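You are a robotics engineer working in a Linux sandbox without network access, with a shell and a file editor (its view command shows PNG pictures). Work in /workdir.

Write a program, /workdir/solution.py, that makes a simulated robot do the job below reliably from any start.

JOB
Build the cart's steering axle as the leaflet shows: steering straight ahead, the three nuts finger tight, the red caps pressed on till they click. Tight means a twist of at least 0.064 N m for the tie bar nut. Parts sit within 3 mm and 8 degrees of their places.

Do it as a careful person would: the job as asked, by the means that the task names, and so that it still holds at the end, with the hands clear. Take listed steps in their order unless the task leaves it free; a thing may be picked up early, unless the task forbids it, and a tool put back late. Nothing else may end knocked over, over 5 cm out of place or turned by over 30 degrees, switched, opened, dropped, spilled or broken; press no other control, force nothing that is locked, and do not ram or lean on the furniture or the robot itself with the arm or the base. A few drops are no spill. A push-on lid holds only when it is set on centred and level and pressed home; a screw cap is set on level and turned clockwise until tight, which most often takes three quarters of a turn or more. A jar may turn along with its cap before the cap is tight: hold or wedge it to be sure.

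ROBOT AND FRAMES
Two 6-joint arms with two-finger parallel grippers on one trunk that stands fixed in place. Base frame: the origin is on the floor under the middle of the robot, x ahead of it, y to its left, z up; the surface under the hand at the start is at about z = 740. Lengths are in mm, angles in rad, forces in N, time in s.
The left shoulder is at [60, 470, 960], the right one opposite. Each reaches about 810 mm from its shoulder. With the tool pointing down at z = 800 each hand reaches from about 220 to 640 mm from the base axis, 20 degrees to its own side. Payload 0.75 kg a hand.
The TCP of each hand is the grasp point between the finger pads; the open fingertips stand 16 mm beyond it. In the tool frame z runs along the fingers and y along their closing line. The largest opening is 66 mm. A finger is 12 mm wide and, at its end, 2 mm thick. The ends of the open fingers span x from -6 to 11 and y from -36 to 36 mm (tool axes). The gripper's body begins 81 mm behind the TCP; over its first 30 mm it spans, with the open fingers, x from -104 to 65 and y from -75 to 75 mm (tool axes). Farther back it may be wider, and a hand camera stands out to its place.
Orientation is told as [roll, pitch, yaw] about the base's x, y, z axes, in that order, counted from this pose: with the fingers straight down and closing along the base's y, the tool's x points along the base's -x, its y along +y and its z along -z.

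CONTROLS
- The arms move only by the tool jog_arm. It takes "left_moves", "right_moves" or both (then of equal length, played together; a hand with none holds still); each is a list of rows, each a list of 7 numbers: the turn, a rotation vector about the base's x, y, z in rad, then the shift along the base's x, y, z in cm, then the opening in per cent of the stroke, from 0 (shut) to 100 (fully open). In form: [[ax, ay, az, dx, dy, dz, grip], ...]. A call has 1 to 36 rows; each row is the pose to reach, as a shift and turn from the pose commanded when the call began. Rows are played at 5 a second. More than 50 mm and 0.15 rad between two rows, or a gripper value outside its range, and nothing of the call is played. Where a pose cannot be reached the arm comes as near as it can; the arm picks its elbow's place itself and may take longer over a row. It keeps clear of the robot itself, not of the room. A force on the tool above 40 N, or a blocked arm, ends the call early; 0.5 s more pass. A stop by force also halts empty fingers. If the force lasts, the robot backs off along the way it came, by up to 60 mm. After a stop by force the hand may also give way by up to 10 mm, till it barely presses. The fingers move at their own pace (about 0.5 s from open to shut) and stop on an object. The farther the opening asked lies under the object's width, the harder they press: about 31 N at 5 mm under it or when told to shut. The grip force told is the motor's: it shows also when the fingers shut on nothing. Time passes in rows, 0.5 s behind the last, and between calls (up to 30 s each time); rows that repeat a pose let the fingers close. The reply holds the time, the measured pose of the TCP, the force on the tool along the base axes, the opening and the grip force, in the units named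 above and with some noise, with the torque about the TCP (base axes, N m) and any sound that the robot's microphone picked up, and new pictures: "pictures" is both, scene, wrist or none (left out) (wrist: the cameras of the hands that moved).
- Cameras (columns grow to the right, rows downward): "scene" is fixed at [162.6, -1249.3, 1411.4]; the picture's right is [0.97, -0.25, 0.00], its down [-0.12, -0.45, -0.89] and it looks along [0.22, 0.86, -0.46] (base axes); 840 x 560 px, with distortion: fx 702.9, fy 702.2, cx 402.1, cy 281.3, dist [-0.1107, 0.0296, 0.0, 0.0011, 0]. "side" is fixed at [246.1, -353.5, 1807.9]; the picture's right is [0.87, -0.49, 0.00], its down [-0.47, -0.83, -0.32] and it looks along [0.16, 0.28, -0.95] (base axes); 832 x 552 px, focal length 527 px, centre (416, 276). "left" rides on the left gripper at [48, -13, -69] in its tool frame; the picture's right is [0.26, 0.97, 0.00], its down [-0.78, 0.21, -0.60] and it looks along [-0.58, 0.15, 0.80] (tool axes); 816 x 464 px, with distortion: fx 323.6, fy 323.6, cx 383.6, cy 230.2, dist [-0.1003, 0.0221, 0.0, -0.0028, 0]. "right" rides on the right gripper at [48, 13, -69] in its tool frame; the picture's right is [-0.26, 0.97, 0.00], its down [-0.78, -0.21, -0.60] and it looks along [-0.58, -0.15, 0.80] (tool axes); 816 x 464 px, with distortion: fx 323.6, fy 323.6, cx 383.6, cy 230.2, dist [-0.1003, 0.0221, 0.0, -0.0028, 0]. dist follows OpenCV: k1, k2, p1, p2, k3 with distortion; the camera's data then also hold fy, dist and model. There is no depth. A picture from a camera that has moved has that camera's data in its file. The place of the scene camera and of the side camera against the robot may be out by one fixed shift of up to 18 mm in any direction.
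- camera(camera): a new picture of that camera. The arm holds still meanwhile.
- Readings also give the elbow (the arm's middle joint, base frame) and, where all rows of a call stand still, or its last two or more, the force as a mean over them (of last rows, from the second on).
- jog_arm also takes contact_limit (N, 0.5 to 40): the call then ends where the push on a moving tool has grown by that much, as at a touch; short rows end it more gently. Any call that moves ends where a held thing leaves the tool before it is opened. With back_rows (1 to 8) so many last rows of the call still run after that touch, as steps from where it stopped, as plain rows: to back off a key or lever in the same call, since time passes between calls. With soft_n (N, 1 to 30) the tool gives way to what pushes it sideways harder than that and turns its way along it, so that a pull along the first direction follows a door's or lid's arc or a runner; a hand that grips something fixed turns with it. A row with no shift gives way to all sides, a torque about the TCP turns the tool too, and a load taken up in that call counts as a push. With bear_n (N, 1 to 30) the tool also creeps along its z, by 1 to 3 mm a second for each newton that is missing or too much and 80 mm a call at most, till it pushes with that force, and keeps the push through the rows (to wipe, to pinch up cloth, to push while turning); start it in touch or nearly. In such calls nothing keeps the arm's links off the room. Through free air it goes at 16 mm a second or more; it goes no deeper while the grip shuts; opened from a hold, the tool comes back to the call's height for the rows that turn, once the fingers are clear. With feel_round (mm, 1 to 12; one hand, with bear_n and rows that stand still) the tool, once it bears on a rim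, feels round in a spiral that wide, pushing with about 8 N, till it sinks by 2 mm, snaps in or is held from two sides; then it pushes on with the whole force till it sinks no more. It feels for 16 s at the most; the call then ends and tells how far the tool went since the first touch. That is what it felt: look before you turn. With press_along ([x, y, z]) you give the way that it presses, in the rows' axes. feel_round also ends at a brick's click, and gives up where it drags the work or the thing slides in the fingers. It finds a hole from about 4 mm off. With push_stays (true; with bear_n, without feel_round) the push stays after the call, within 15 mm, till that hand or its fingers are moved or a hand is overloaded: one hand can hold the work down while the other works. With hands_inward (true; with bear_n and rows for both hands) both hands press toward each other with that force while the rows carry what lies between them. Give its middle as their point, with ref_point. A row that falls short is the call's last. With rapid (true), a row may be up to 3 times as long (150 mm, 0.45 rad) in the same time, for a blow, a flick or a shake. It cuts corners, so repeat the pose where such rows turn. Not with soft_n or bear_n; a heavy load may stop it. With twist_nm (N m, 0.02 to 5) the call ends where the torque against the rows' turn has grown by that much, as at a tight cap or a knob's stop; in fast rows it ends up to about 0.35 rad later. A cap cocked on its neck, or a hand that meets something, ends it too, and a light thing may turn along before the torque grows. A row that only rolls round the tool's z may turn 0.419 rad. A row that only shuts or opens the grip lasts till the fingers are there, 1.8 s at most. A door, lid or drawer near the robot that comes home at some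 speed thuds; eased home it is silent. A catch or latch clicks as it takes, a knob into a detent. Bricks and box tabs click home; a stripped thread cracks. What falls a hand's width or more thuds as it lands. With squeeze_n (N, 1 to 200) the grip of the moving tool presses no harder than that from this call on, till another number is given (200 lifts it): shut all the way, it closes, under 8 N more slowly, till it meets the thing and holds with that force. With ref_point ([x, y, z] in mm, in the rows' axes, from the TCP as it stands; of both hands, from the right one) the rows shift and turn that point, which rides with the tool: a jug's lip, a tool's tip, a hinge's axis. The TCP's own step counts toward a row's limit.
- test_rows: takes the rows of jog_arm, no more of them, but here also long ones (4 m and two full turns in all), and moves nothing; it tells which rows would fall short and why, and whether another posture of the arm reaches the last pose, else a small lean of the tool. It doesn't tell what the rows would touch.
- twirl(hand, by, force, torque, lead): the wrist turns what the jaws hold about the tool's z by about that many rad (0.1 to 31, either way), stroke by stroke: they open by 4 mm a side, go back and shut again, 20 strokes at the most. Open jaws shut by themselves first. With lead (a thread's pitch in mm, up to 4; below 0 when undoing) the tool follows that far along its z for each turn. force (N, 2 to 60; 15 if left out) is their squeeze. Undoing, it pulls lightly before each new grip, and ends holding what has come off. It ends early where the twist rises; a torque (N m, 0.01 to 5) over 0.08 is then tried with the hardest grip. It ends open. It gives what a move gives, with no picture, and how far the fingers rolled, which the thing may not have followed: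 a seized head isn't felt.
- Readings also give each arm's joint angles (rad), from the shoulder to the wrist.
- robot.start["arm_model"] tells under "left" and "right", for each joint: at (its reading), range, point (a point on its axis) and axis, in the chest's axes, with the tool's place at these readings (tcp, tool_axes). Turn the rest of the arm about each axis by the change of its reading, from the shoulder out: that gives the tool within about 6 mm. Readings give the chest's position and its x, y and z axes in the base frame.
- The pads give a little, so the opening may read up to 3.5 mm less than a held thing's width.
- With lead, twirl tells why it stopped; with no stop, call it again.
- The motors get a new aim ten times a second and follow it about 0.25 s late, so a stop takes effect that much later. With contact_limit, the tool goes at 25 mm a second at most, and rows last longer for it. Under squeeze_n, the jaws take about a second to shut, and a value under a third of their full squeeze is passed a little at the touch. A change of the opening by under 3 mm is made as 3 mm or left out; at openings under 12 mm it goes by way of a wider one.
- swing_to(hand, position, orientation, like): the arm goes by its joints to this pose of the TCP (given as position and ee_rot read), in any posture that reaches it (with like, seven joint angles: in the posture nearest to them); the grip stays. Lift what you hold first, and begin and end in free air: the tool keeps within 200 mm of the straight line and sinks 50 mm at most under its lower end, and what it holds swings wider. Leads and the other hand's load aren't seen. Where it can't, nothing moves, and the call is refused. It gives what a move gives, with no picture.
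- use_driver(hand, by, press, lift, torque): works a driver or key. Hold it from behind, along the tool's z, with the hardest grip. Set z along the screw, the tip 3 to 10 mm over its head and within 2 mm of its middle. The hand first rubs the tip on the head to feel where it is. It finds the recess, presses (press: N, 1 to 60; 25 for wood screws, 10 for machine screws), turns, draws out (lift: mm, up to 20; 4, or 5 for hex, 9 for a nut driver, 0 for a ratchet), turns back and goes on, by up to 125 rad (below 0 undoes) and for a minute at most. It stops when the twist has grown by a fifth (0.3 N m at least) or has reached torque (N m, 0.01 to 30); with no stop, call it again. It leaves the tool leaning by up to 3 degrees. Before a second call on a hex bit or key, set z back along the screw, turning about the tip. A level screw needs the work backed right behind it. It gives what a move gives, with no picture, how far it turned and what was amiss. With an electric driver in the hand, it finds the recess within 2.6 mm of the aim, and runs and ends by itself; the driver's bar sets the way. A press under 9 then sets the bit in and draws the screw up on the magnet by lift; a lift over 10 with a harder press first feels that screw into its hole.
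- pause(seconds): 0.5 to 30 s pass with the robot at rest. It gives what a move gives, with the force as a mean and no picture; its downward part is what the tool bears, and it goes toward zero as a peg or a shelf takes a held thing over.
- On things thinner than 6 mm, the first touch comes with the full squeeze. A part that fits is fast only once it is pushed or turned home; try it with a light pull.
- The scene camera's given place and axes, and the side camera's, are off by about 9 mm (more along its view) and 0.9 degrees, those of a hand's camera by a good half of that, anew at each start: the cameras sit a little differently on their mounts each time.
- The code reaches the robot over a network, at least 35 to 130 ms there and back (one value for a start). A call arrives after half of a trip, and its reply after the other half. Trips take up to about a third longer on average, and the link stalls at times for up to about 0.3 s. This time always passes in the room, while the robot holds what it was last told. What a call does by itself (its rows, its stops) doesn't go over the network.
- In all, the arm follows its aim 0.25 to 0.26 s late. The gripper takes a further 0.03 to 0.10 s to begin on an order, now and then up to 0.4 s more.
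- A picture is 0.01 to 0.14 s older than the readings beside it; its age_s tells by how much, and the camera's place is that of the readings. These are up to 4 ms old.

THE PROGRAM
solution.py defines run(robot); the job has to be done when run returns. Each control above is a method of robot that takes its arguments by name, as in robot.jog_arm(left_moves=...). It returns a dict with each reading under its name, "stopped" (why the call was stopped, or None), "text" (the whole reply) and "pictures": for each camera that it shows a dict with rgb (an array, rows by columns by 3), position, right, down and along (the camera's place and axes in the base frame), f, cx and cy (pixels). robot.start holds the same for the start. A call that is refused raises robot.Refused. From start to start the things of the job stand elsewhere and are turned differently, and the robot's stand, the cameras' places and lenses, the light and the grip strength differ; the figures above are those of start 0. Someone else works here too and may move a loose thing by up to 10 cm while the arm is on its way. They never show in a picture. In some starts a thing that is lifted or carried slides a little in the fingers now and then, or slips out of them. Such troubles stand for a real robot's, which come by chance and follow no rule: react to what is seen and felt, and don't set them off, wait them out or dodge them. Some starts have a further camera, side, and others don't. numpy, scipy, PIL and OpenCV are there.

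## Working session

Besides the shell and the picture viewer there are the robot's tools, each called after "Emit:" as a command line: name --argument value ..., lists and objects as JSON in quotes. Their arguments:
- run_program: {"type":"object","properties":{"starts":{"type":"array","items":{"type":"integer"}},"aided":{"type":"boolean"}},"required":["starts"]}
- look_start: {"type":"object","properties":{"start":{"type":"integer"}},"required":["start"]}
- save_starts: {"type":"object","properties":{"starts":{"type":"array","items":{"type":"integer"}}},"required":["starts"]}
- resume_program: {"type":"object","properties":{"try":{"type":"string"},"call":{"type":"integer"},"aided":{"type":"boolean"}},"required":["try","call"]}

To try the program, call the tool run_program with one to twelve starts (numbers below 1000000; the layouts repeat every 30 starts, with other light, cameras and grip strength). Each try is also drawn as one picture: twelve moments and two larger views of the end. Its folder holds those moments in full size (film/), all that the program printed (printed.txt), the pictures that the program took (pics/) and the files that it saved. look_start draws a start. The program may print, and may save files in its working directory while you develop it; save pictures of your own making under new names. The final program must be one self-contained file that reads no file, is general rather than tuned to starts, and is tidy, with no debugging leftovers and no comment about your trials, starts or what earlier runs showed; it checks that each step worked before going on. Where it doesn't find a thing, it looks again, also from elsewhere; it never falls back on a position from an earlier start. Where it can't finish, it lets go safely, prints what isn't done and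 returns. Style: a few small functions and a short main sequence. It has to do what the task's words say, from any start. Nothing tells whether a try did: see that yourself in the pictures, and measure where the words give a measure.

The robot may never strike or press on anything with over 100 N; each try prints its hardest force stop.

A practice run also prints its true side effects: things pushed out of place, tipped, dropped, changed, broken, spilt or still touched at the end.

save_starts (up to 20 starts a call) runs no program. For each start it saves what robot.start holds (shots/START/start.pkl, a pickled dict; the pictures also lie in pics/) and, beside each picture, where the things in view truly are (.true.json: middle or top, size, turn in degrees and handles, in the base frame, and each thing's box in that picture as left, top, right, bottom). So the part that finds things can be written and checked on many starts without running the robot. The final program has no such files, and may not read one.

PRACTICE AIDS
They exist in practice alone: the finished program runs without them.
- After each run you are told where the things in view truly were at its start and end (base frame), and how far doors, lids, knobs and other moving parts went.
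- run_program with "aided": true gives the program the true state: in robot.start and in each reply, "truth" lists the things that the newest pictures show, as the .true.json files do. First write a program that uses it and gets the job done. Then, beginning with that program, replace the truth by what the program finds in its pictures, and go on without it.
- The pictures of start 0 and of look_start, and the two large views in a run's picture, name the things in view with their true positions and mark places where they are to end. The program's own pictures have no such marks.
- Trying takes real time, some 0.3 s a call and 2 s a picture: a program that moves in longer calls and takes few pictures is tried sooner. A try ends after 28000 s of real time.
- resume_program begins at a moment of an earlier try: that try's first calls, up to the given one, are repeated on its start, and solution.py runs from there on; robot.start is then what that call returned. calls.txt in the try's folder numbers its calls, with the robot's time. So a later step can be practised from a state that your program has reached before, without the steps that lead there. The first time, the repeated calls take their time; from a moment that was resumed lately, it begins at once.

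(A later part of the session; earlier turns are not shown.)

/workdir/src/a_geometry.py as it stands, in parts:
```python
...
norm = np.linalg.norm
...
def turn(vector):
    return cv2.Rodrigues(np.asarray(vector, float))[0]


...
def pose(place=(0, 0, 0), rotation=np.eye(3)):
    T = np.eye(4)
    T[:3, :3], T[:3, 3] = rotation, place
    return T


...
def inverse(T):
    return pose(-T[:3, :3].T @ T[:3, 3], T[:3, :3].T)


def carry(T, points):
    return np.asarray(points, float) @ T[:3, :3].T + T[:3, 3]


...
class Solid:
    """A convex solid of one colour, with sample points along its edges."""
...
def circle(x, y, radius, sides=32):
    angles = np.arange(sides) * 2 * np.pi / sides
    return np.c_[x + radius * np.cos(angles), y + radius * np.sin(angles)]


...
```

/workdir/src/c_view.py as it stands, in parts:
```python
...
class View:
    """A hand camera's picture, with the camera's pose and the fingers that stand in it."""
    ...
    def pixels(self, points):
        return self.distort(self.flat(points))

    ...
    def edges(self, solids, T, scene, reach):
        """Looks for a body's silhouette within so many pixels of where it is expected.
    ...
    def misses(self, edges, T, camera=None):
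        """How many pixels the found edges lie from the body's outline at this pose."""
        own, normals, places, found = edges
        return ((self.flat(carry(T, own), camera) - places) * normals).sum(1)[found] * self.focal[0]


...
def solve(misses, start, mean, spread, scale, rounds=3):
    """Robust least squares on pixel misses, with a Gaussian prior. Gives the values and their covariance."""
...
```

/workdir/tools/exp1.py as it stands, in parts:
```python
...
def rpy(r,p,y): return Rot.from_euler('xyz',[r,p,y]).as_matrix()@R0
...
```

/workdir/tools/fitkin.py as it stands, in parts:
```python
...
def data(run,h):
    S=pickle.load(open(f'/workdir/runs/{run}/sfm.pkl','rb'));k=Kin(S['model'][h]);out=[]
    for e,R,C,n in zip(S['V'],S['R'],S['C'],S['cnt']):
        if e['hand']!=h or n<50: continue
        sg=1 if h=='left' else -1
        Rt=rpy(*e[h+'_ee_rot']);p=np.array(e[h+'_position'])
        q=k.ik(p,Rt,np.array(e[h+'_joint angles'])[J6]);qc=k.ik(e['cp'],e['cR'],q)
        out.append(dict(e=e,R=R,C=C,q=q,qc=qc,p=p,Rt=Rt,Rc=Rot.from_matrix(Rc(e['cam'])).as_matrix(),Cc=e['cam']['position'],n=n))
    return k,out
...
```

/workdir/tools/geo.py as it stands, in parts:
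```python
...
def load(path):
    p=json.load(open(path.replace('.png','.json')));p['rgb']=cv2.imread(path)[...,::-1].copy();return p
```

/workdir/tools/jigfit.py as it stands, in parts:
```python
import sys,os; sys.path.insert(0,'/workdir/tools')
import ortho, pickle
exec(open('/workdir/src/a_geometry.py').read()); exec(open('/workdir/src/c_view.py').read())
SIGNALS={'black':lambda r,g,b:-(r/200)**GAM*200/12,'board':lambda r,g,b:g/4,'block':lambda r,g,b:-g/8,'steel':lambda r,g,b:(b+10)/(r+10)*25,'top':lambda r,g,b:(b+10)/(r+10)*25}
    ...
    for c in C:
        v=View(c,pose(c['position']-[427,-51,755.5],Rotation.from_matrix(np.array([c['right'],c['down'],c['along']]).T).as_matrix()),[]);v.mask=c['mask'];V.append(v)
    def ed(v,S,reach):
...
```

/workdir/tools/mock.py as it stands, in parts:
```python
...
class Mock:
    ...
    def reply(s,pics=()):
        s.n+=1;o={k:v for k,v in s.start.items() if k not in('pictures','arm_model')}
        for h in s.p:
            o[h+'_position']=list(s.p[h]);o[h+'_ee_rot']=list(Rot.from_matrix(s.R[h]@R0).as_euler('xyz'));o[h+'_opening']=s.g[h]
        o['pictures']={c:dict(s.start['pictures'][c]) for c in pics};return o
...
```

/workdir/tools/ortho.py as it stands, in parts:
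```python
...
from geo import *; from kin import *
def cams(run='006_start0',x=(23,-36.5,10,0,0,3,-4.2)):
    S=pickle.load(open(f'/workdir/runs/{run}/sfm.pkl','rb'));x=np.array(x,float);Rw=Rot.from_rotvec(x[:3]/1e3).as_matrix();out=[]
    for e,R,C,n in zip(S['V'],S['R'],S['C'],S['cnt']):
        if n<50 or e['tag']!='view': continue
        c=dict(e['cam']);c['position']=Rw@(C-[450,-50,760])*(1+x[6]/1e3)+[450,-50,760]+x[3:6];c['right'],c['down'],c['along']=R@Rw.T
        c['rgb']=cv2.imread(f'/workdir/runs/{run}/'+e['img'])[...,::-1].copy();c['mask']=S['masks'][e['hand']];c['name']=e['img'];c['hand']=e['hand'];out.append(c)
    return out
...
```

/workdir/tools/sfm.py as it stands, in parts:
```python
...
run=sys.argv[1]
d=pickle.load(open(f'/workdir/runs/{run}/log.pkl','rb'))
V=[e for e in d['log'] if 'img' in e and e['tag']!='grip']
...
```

View /workdir/v/a.png

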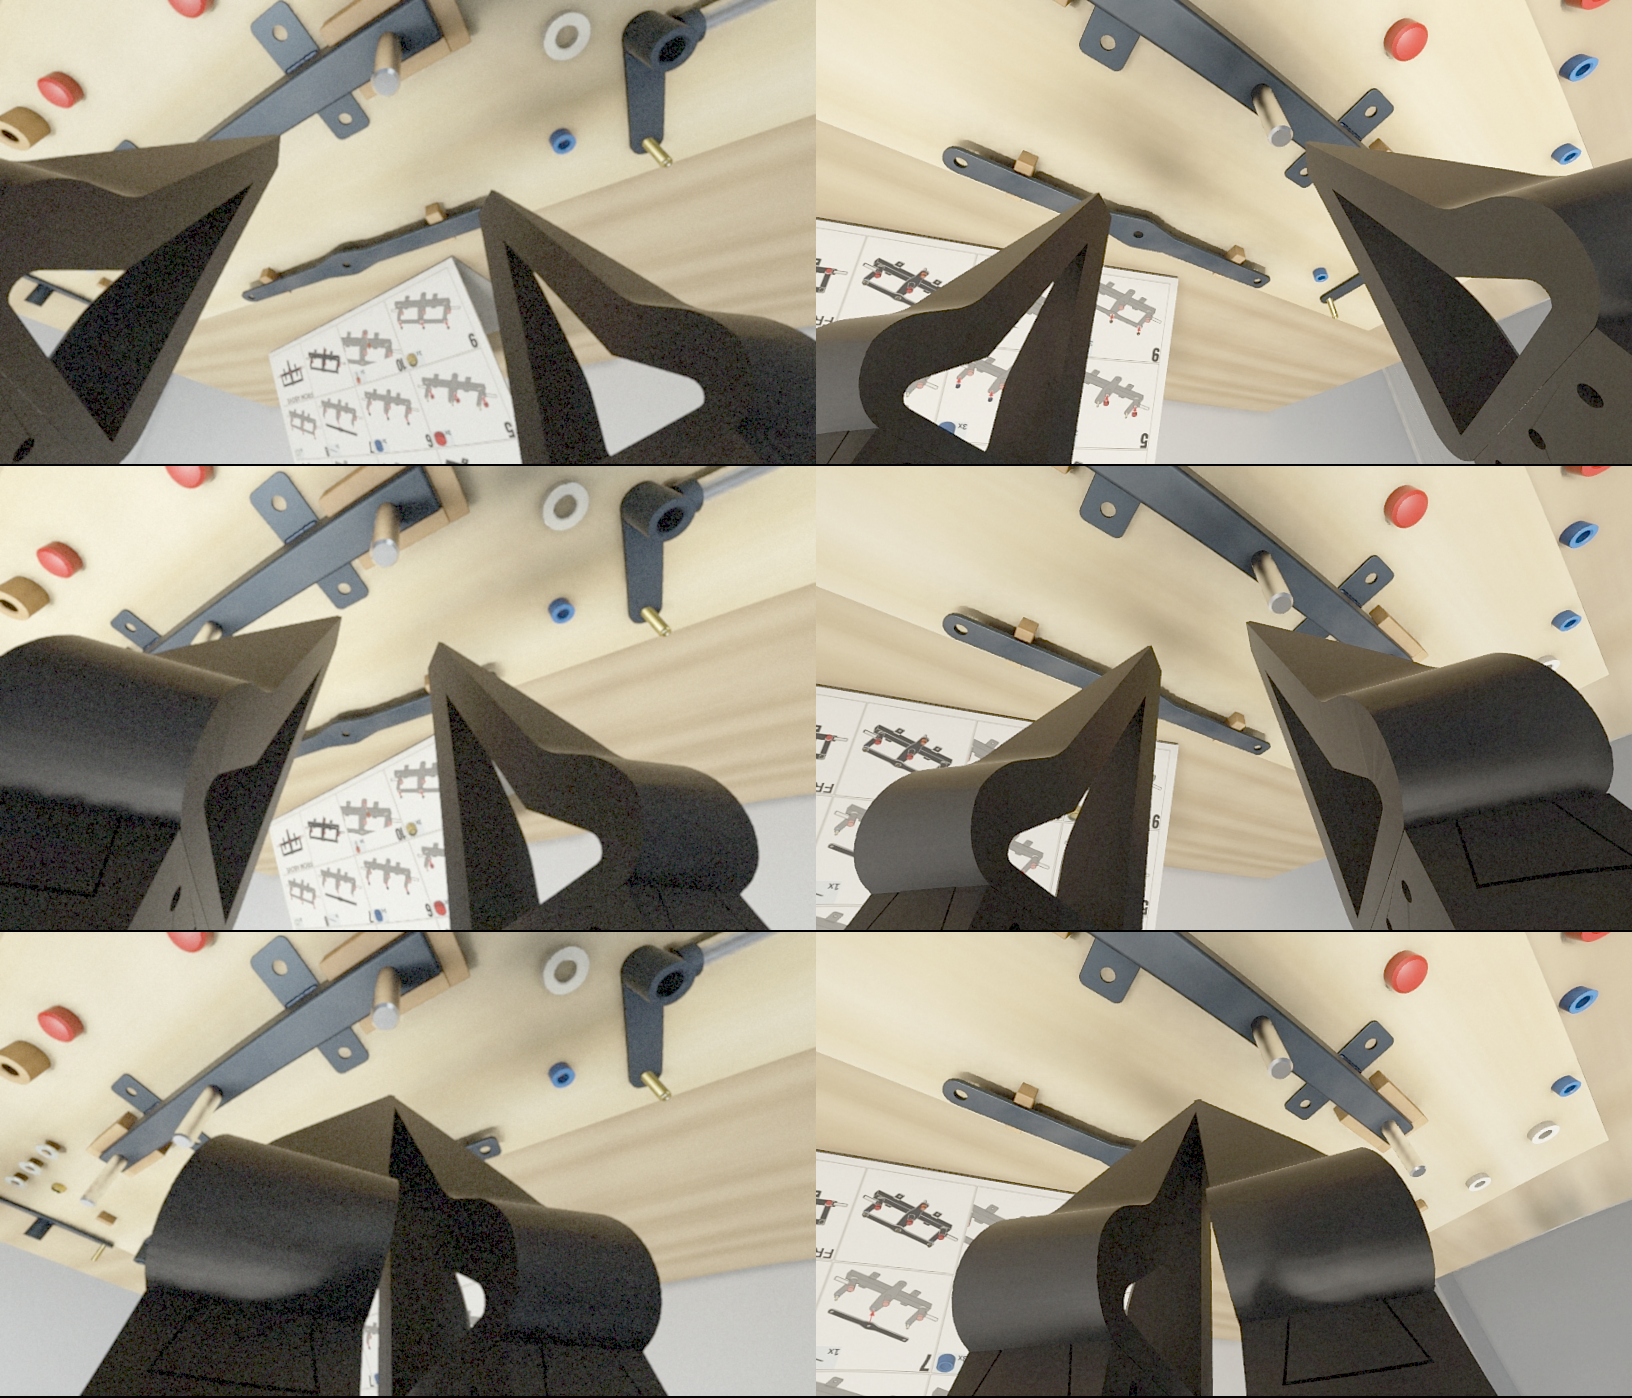

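```bash
cd /workdir; cat > tools/fingerfit.py <<'EOF'
import sys,os; sys.path.insert(0,'/workdir/tools')
import pickle, kin
exec(open('/workdir/src/a_geometry.py').read()); exec(open('/workdir/src/c_view.py').read())
from scipy.spatial import cKDTree
SIGNALS={'black':lambda r,g,b:-(r/200)**1.6*200/12}
CONTRASTS={'black':{''}}
np.set_printoptions(precision=2,suppress=True,linewidth=200)
M={('006_start0','left'):[4.9,-5.1,-5.0,-6.5,3.9,-6.8],('006_start0','right'):[-1.7,-2.4,7.6,-11,-3.1,-31.7],('007_start13','left'):[4.3,1.3,-1.6,-5.6,3.9,-9.6],('007_start13','right'):[-3.4,-.1,3.2,-7.8,-.2,-23.9]}
V=[]
for ci,((run,h),m) in enumerate(M.items()):
    d=pickle.load(open(f'/workdir/runs/{run}/log.pkl','rb'));m=np.array(m)
    for e in d['log']:
        if e['hand']!=h or not(e['tag']=='grip' and e['g']>0 or e['tag']=='view' and int(e['img'][2:5])%8==0): continue
        T=pose(e[h+'_position'],kin.rpy(*e[h+'_ee_rot']));c=dict(e['cam']);c['rgb']=cv2.imread(f'/workdir/runs/{run}/'+e['img'])[...,::-1]
        Cn=inverse(T)@pose(c['position'],np.array([c['right'],c['down'],c['along']]).T)
        v=View(c,pose(Cn[:3,3]+m[:3],turn(m[3:]/1e3)@Cn[:3,:3]),[]);v.ci=ci;v.op=e[h+'_opening'];V.append(v)
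P=dict(tx0=-5,tx1=5,tz=16,ty=1.5,i0=0,i1=0,bx0=-9,bx1=16,by=16,bx2=16,cx=12,cz=-34,cr=12,cy=20,rx0=-13,rx1=20,ry=24)
if os.path.exists('/workdir/v/finger.pkl'): P=pickle.load(open('/workdir/v/finger.pkl','rb'))
def model(p,s):
    globals().update({'_'+k:v for k,v in p.items()})
    def H(pts): return Solid('black',np.array(pts)*[1,s,1],1.)
    def rect(x0,x1,y0,y1,z): return [(x,y,z) for x in(x0,x1) for y in(y0,y1)]
    c=circle(_cx,_cz,_cr,24)
    return [H(rect(_tx0,_tx1,_i0,_ty,_tz)+rect(_bx0,_bx1,_i1,_by,-25)),H([(x,y,z) for x,z in c for y in(_i1,_cy)]),H(rect(_bx0,_bx2,_i1,_by,-25)+rect(_rx0,_rx1,_i1,_ry,-81))]
roll=np.zeros(4)
for it,reach in enumerate([int(a) for a in sys.argv[1:]]):
    S={s:model(P,s) for s in(-1,1)};free=list(P);rows=[]
    der={}
    for s in S:
        base=np.vstack([a.samples[0] for a in S[s]]);dP=[]
        for k in free:
            d=np.vstack([b.samples[0][cKDTree(b.samples[0]).query(a.samples[0])[1]]-a.samples[0] for a,b in zip(S[s],model({**P,k:P[k]+.002},s))]);d[norm(d,axis=1)>.006]=0;dP.append(d/.002)
        der[s]=cKDTree(base),np.array(dP)
    for v in V:
        sc=[(S[s],pose([0,s*v.op/2,0])) for s in S]
        for s,(so,T) in zip(S,sc):
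            E=v.edges(so,T,sc,reach);rows.append((v,T,E,der[s][1][:,der[s][0].query(E[0])[1]]))
    def mis(x): return np.concatenate([v.misses((E[0]+np.tensordot(x[4:],d,1),)+E[1:],T,pose(rotation=turn(Z*x[v.ci]/200))@v.camera) for v,T,E,d in rows])
    n=4+len(free);x,_=solve(mis,np.zeros(n),np.zeros(n),np.full(n,3.),max(reach/3,.7),8)
    for k,d in zip(free,x[4:]): P[k]+=d
    for v in V: v.camera=pose(rotation=turn(Z*x[v.ci]/200))@v.camera
    roll+=x[:4]*5;print(it,roll,np.median(abs(mis(x))).round(2))
print({k:round(float(v),2) for k,v in P.items()});pickle.dump(P,open('/workdir/v/finger.pkl','wb'))
ims=[]
for v in[V[5],V[8],V[-1],V[-4]]:
    im=(255*(v.rgb[...,::-1]/255.)**.6).astype('uint8').copy()
    for w,T,E,d in rows:
        if w is v:
            for a in v.pixels(carry(T,E[0])): cv2.circle(im,tuple(a.round().astype(int)),1,(0,255,0),-1)
    ims.append(im)
cv2.imwrite('/workdir/v/a.png',np.vstack([np.hstack(ims[:2]),np.hstack(ims[2:])]))
EOF
rm -f v/finger.pkl; python3 tools/fingerfit.py 40 30 20 14 10 7 5 4 3 3
```

```text
0 [ 1.52 61.87  8.73 20.55] 4.02
1 [ 9.51 67.89 12.9  19.8 ] 2.06
2 [11.55 70.   14.42 18.26] 1.7
3 [11.64 71.99 14.14 17.72] 1.62
4 [11.87 73.28 13.38 18.02] 1.46
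5 [12.59 74.54 12.9  17.89] 1.39
6 [13.22 75.56 12.61 17.65] 1.31
7 [13.83 76.35 12.65 16.57] 1.21
8 [14.29 77.32 12.67 15.56] 1.08
9 [14.44 77.34 12.58 14.61] 1.07
{'tx0': -0.74, 'tx1': 8.45, 'tz': 15.54, 'ty': 3.15, 'i0': -0.34, 'i1': 4.21, 'bx0': -16.32, 'bx1': 16.02, 'by': 22.52, 'bx2': 16.34, 'cx': 0.1, 'cz': -37.04, 'cr': 18.77, 'cy': 23.86, 'rx0': -27.63, 'rx1': 20.97, 'ry': 29.17}
```

View /workdir/v/a.png

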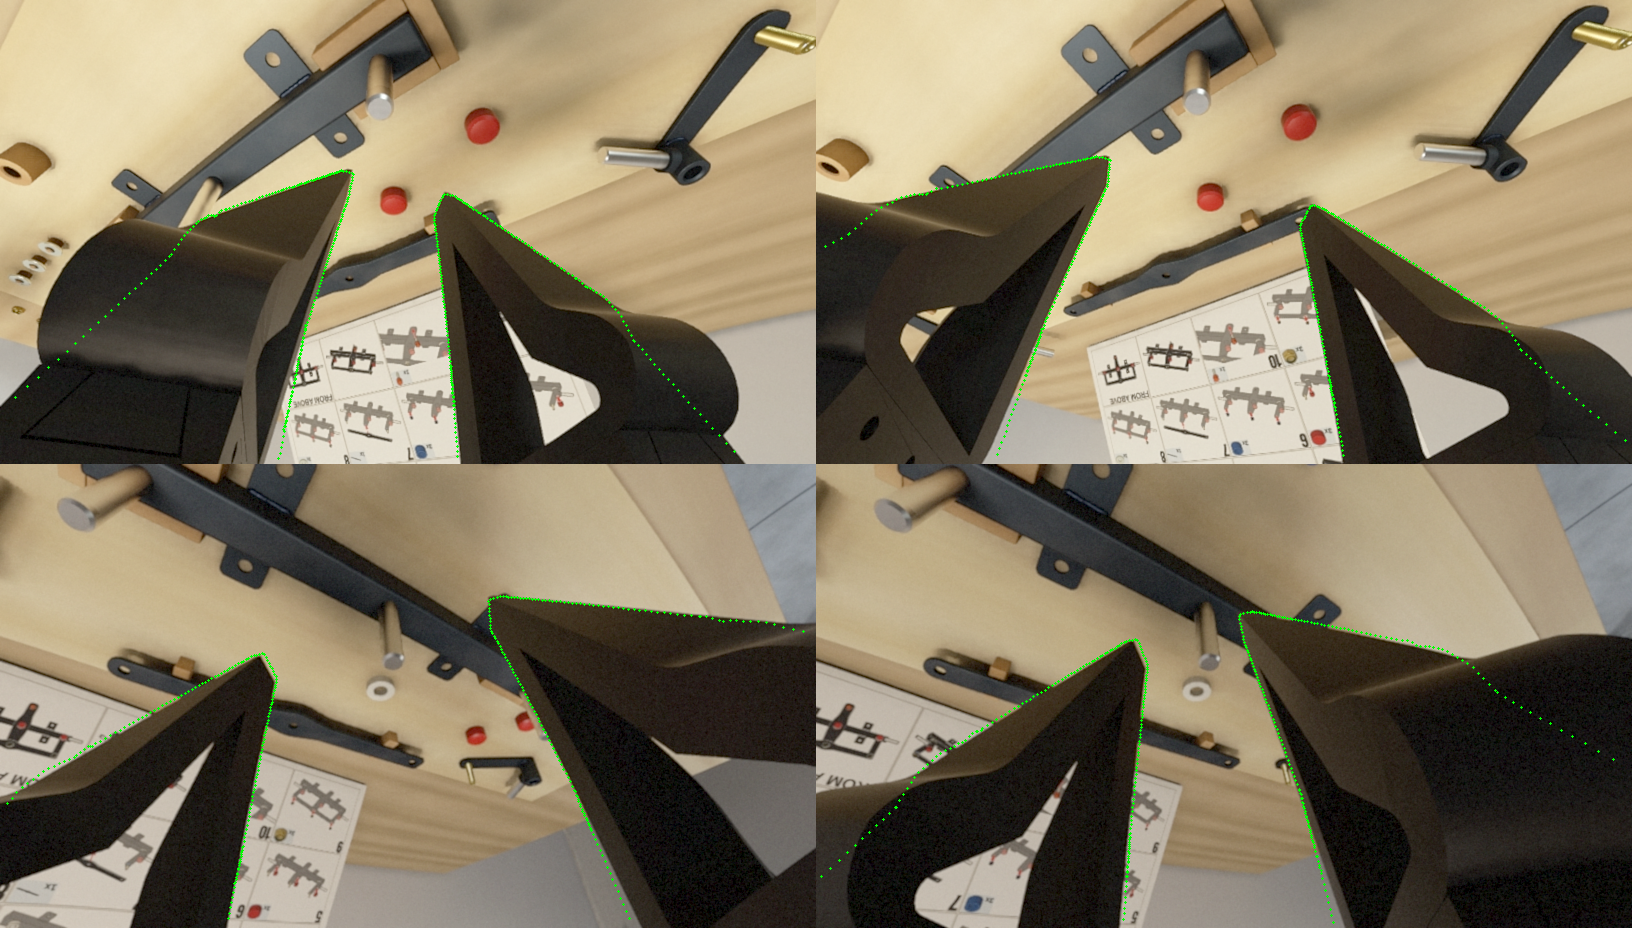

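```bash
cd /workdir; ls; ls src tools runs v | head -150
```

```text
pics
runs
shots
solution.py
src
start0
tools
v
runs:
003_start0
004_start0
005_start0
005_start13
005_start22
006_start0
007_start13
007_start22
007_start34
007_start47

src:
a_geometry.py
c_view.py

tools:
exp.sh
exp1.py
fingerfit.py
fitkin.py
geo.py
jigfit.py
kin.py
mock.py
o2.py
ortho.py
sfm.py
watchdog.txt

v:
a.png
b.png
cams006.pkl
finger.pkl
scenes0.png
scenes1.png
scenes2.png
sfm1.log
```

```bash
cd /workdir; cat src/a_geometry.py; cat src/c_view.py
```

```text
"""Builds the cart's steering axle as its leaflet shows, with two arms and their hand cameras.

All places are in the jig's frame: the origin lies on the board under the middle kingpin, x points
away from the robot, y to its left and z up. Lengths are in mm and angles in rad.
"""
import copy
import itertools

import cv2
import numpy as np
from scipy import ndimage
from scipy.spatial import ConvexHull
from scipy.spatial.transform import Rotation

X, Y, Z = np.eye(3)
DOWN = np.diag([-1.0, 1.0, -1.0])
norm = np.linalg.norm


# ---------------------------------------------------------------- poses and solids

def unit(v):
    return v / np.maximum(norm(v, axis=-1, keepdims=True), 1e-12)


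def turn(vector):
    return cv2.Rodrigues(np.asarray(vector, float))[0]


def turn_of(rotation):
    return Rotation.from_matrix(rotation[:3, :3]).as_rotvec()


def pose(place=(0, 0, 0), rotation=np.eye(3)):
    T = np.eye(4)
    T[:3, :3], T[:3, 3] = rotation, place
    return T


def nudge(six):
    """The pose made of a shift and a rotation vector."""
    return pose(six[:3], turn(six[3:]))


def inverse(T):
    return pose(-T[:3, :3].T @ T[:3, 3], T[:3, :3].T)


def carry(T, points):
    return np.asarray(points, float) @ T[:3, :3].T + T[:3, 3]


def shifted(T, by):
    return pose(T[:3, 3] + by, T[:3, :3])


def wrap(angle):
    return (angle + np.pi) % (2 * np.pi) - np.pi


def yaw_of(T):
    return np.arctan2(T[1, 0] - T[0, 1], T[0, 0] + T[1, 1])


def angle_between(a, b):
    return np.arccos(np.clip(unit(a) @ unit(b), -1, 1))


def righting(axis):
    """The smallest rotation that takes this axis to the vertical."""
    return turn(unit(np.cross(axis, Z) + 1e-9 * X) * angle_between(axis, Z))


class Solid:
    """A convex solid of one colour, with sample points along its edges."""

    def __init__(self, colour, corners, step=2.5):
        hull = ConvexHull(corners)
        self.colour, self.corners = colour, hull.points[hull.vertices]
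        self.planes = np.unique(hull.equations.round(5), axis=0)
        self.middle = (self.corners.min(0) + self.corners.max(0)) / 2
        self.radius = norm(self.corners - self.middle, axis=1).max()
        rows = []
        for face, corner in itertools.product(range(len(hull.simplices)), range(3)):
            other = hull.neighbors[face, corner]
            first, second = hull.equations[face, :3], hull.equations[other, :3]
            if other > face and first @ second < 0.9999:
                a, b = hull.points[np.delete(hull.simplices[face], corner)]
                count = max(1, round(norm(b - a) / step))
                rows += [[a + (b - a) * (i + 0.5) / count, unit(b - a), first, second] for i in range(count)]
        self.samples = np.array(rows).transpose(1, 0, 2)

    def outline(self, eye):
        """Points and tangents of the silhouette as seen from the eye."""
        points, tangents, first, second = self.samples
        a, b = ((eye - points) * first).sum(1), ((eye - points) * second).sum(1)
        edge = a * b < 0
        sign = np.sign((np.cross(points - eye, tangents) * (first + second)).sum(1))
        return points[edge], (tangents * sign[:, None])[edge]

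    def depth(self, eye, rays):
        """How far each ray goes till it meets the solid."""
        far = np.full(len(rays), np.inf)
        to = self.middle - eye
        along = rays @ to
        near = np.flatnonzero((to @ to - along ** 2 < self.radius ** 2) & (along > -self.radius))
        if len(near):
            slope = rays[near] @ self.planes[:, :3].T + 1e-12
            t = -(self.planes[:, :3] @ eye + self.planes[:, 3]) / slope
            enter, leave = np.where(slope < 0, t, 0).max(1), np.where(slope > 0, t, np.inf).min(1)
            far[near] = np.where(enter < leave, enter, np.inf)
        return far


def circle(x, y, radius, sides=32):
    angles = np.arange(sides) * 2 * np.pi / sides
    return np.c_[x + radius * np.cos(angles), y + radius * np.sin(angles)]


def rounded(x0, x1, y0, y1, radius):
    return np.vstack([circle(x, y, radius, 16) for x in (x0 + radius, x1 - radius) for y in (y0 + radius, y1 - radius)])


def plate(colour, z0, z1, *outlines, step=2.5):
    points = np.vstack(outlines)
    return Solid(colour, np.vstack([np.c_[points, np.full(len(points), z)] for z in (z0, z1)]), step)


def box(colour, x0, x1, y0, y1, z0, z1, step=2.5):
    return plate(colour, z0, z1, list(itertools.product((x0, x1), (y0, y1))), step=step)


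def lathe(colour, profile, x=0, y=0, place=np.eye(4), sides=32):
    """A turned solid from its (radius, height) profile."""
    rings = [np.c_[circle(x, y, radius, sides), np.full(sides, z)] for radius, z in profile]
    return Solid(colour, carry(place, np.vstack(rings)), 1.5)


def cast(eye, rays, scene):
    """For each ray the distance to the first solid of the scene, and that solid's colour."""
    far, colour = np.full(len(rays), np.inf), np.full(len(rays), '', 'U8')
    for solids, T in scene:
        own_eye, own_rays = (eye - T[:3, 3]) @ T[:3, :3], rays @ T[:3, :3]
        for solid in solids:
            depth = solid.depth(own_eye, own_rays)
            colour[depth < far] = solid.colour
            far = np.minimum(far, depth)
    return far, colour


# ---------------------------------------------------------------- pictures

class View:
    """A hand camera's picture, with the camera's pose and the fingers that stand in it."""

    def __init__(self, picture, camera, fingers):
        self.rgb, self.camera, self.fingers = picture['rgb'], camera, fingers
        self.focal = np.array([picture['f'], picture.get('fy', picture['f'])])
        self.centre = np.array([picture['cx'], picture['cy']])
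        self.dist = np.array(picture.get('dist', np.zeros(5)), float)
        self.signals = {}

    @property
    def eye(self):
        return self.camera[:3, 3]

    def flat(self, points, camera=None):
        """Undistorted picture coordinates of points."""
        seen = carry(inverse(self.camera if camera is None else camera), points)
        return seen[..., :2] / np.maximum(seen[..., 2:], 1.0)

    def distort(self, flat):
        k1, k2, p1, p2, k3 = self.dist
        x, y = flat[..., 0], flat[..., 1]
        r = np.minimum(x * x + y * y, 3.5)
        gain = 1 + r * (k1 + r * (k2 + r * k3))
        bent = np.stack([x * gain + 2 * p1 * x * y + p2 * (r + 2 * x * x),
                         y * gain + 2 * p2 * x * y + p1 * (r + 2 * y * y)], -1)
        return bent * self.focal + self.centre

    def pixels(self, points):
        return self.distort(self.flat(points))

    def inside(self, pixels, margin=2):
        return ((pixels >= margin) & (pixels <= np.array(self.rgb.shape[1::-1]) - 1 - margin)).all(-1)

    def rays(self, flat):
        return unit(np.c_[flat, np.ones(len(flat))] @ self.camera[:3, :3].T)

    def signal(self, colour):
        """An image that is high where the picture has this colour and low on wood."""
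        if colour not in self.signals:
            r, g, b = cv2.GaussianBlur(self.rgb.astype('f4'), (0, 0), 0.7).transpose(2, 0, 1)
            self.signals[colour] = SIGNALS[colour](r, g, b).astype('f4')
        return self.signals[colour]

    def edges(self, solids, T, scene, reach):
        """Looks for a body's silhouette within so many pixels of where it is expected.

        Gives the visible silhouette points in the body's frame, their normals and the edges' places
        in undistorted coordinates, and whether an edge was found.
        """
        eye = carry(inverse(T), self.eye)
        outlines = [solid.outline(eye) for solid in solids]
        own, tangents = (np.vstack([outline[i] for outline in outlines]) for i in (0, 1))
        colours = np.repeat([solid.colour for solid in solids], [len(outline[0]) for outline in outlines])
        points, pixel = carry(T, own), 1 / self.focal[0]
        flat = self.flat(points)
        along = unit(self.flat(carry(T, own + 0.1 * tangents)) - flat)
        normals = np.c_[-along[:, 1], along[:, 0]]
        keep = self.inside(self.distort(flat), 4) & np.isin(colours, list(SIGNALS)) & (norm(flat, axis=1) < 1.8)
        own, points, flat, along, normals, colours = (a[keep] for a in (own, points, flat, along, normals, colours))
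        probes = np.vstack([flat + normals * pixel * d for d in (-0.3, 1.0, 3.0)])
        far, met = (a.reshape(3, -1) for a in cast(self.eye, self.rays(probes), scene + self.fingers))
        distance = norm(points - self.eye, axis=1)
        keep = (far[0] > distance - 4) & (met[0] == colours) & (far[1:] > distance - 12).all(0)
        keep &= np.array([a in CONTRASTS[c] and b in CONTRASTS[c] for c, a, b in zip(colours, *met[1:])], bool)
        own, flat, along, normals, colours = (a[keep] for a in (own, flat, along, normals, colours))
        steps = np.arange(-reach - 1.5, reach + 1.6, 0.5)
        offset, found = np.zeros(len(own)), np.zeros(len(own), bool)
        for colour in set(colours):
            rows = np.flatnonzero(colours == colour)
            line = flat[rows, None] + normals[rows, None] * steps[:, None] * pixel
            profile = np.mean([self.sample(self.signal(colour), self.distort(line + along[rows, None] * d * pixel))
                               for d in (-1, 0, 1)], 0)
            offset[rows], found[rows] = steepest_fall(profile, steps, reach)
        return own, normals, flat + normals * offset[:, None] * pixel, found

    @staticmethod
    def sample(image, pixels):
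        u, v = pixels.astype('f4').transpose(2, 0, 1)
        return cv2.remap(image, u, v, cv2.INTER_LINEAR, borderMode=cv2.BORDER_REPLICATE)

    def misses(self, edges, T, camera=None):
        """How many pixels the found edges lie from the body's outline at this pose."""
        own, normals, places, found = edges
        return ((self.flat(carry(T, own), camera) - places) * normals).sum(1)[found] * self.focal[0]


def steepest_fall(profiles, steps, reach):
    """Where each profile falls most steeply, with a liking for the middle, and whether that is an edge."""
    fall, at = profiles[:, :-4] - profiles[:, 4:], steps[2:-2]
    rows = np.arange(len(fall))
    peaks = (fall[:, 1:-1] >= fall[:, :-2]) & (fall[:, 1:-1] > fall[:, 2:])
    best = 1 + (fall[:, 1:-1] * peaks / (1 + (at[1:-1] / reach) ** 2)).argmax(1)
    a, b, c = (fall[rows, best + i] for i in (-1, 0, 1))
    fine = np.clip(0.5 * (a - c) / np.minimum(a - 2 * b + c, -1e-6), -1, 1)
    return at[best] + 0.5 * fine, peaks[rows, best - 1] & (b > 1)


def solve(misses, start, mean, spread, scale, rounds=3):
    """Robust least squares on pixel misses, with a Gaussian prior. Gives the values and their covariance."""
    values, steps = np.array(start, float), np.diag(np.minimum(spread, 1.0) * 0.01)
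    base = misses(values)
    slope = np.array([(misses(values + step) - base) / step.sum() for step in steps]).reshape(len(values), -1).T
    for _ in range(rounds):
        miss = base + slope @ (values - start)
        weight = 1 / (1 + (miss / scale) ** 2) ** 2 / max(scale, 1.0) ** 2 / 2
        covariance = np.linalg.inv(slope.T @ (slope * weight[:, None]) + np.diag(spread ** -2.0))
        values = values - covariance @ (slope.T @ (weight * miss) + (values - mean) / spread ** 2)
    return values, covariance
```

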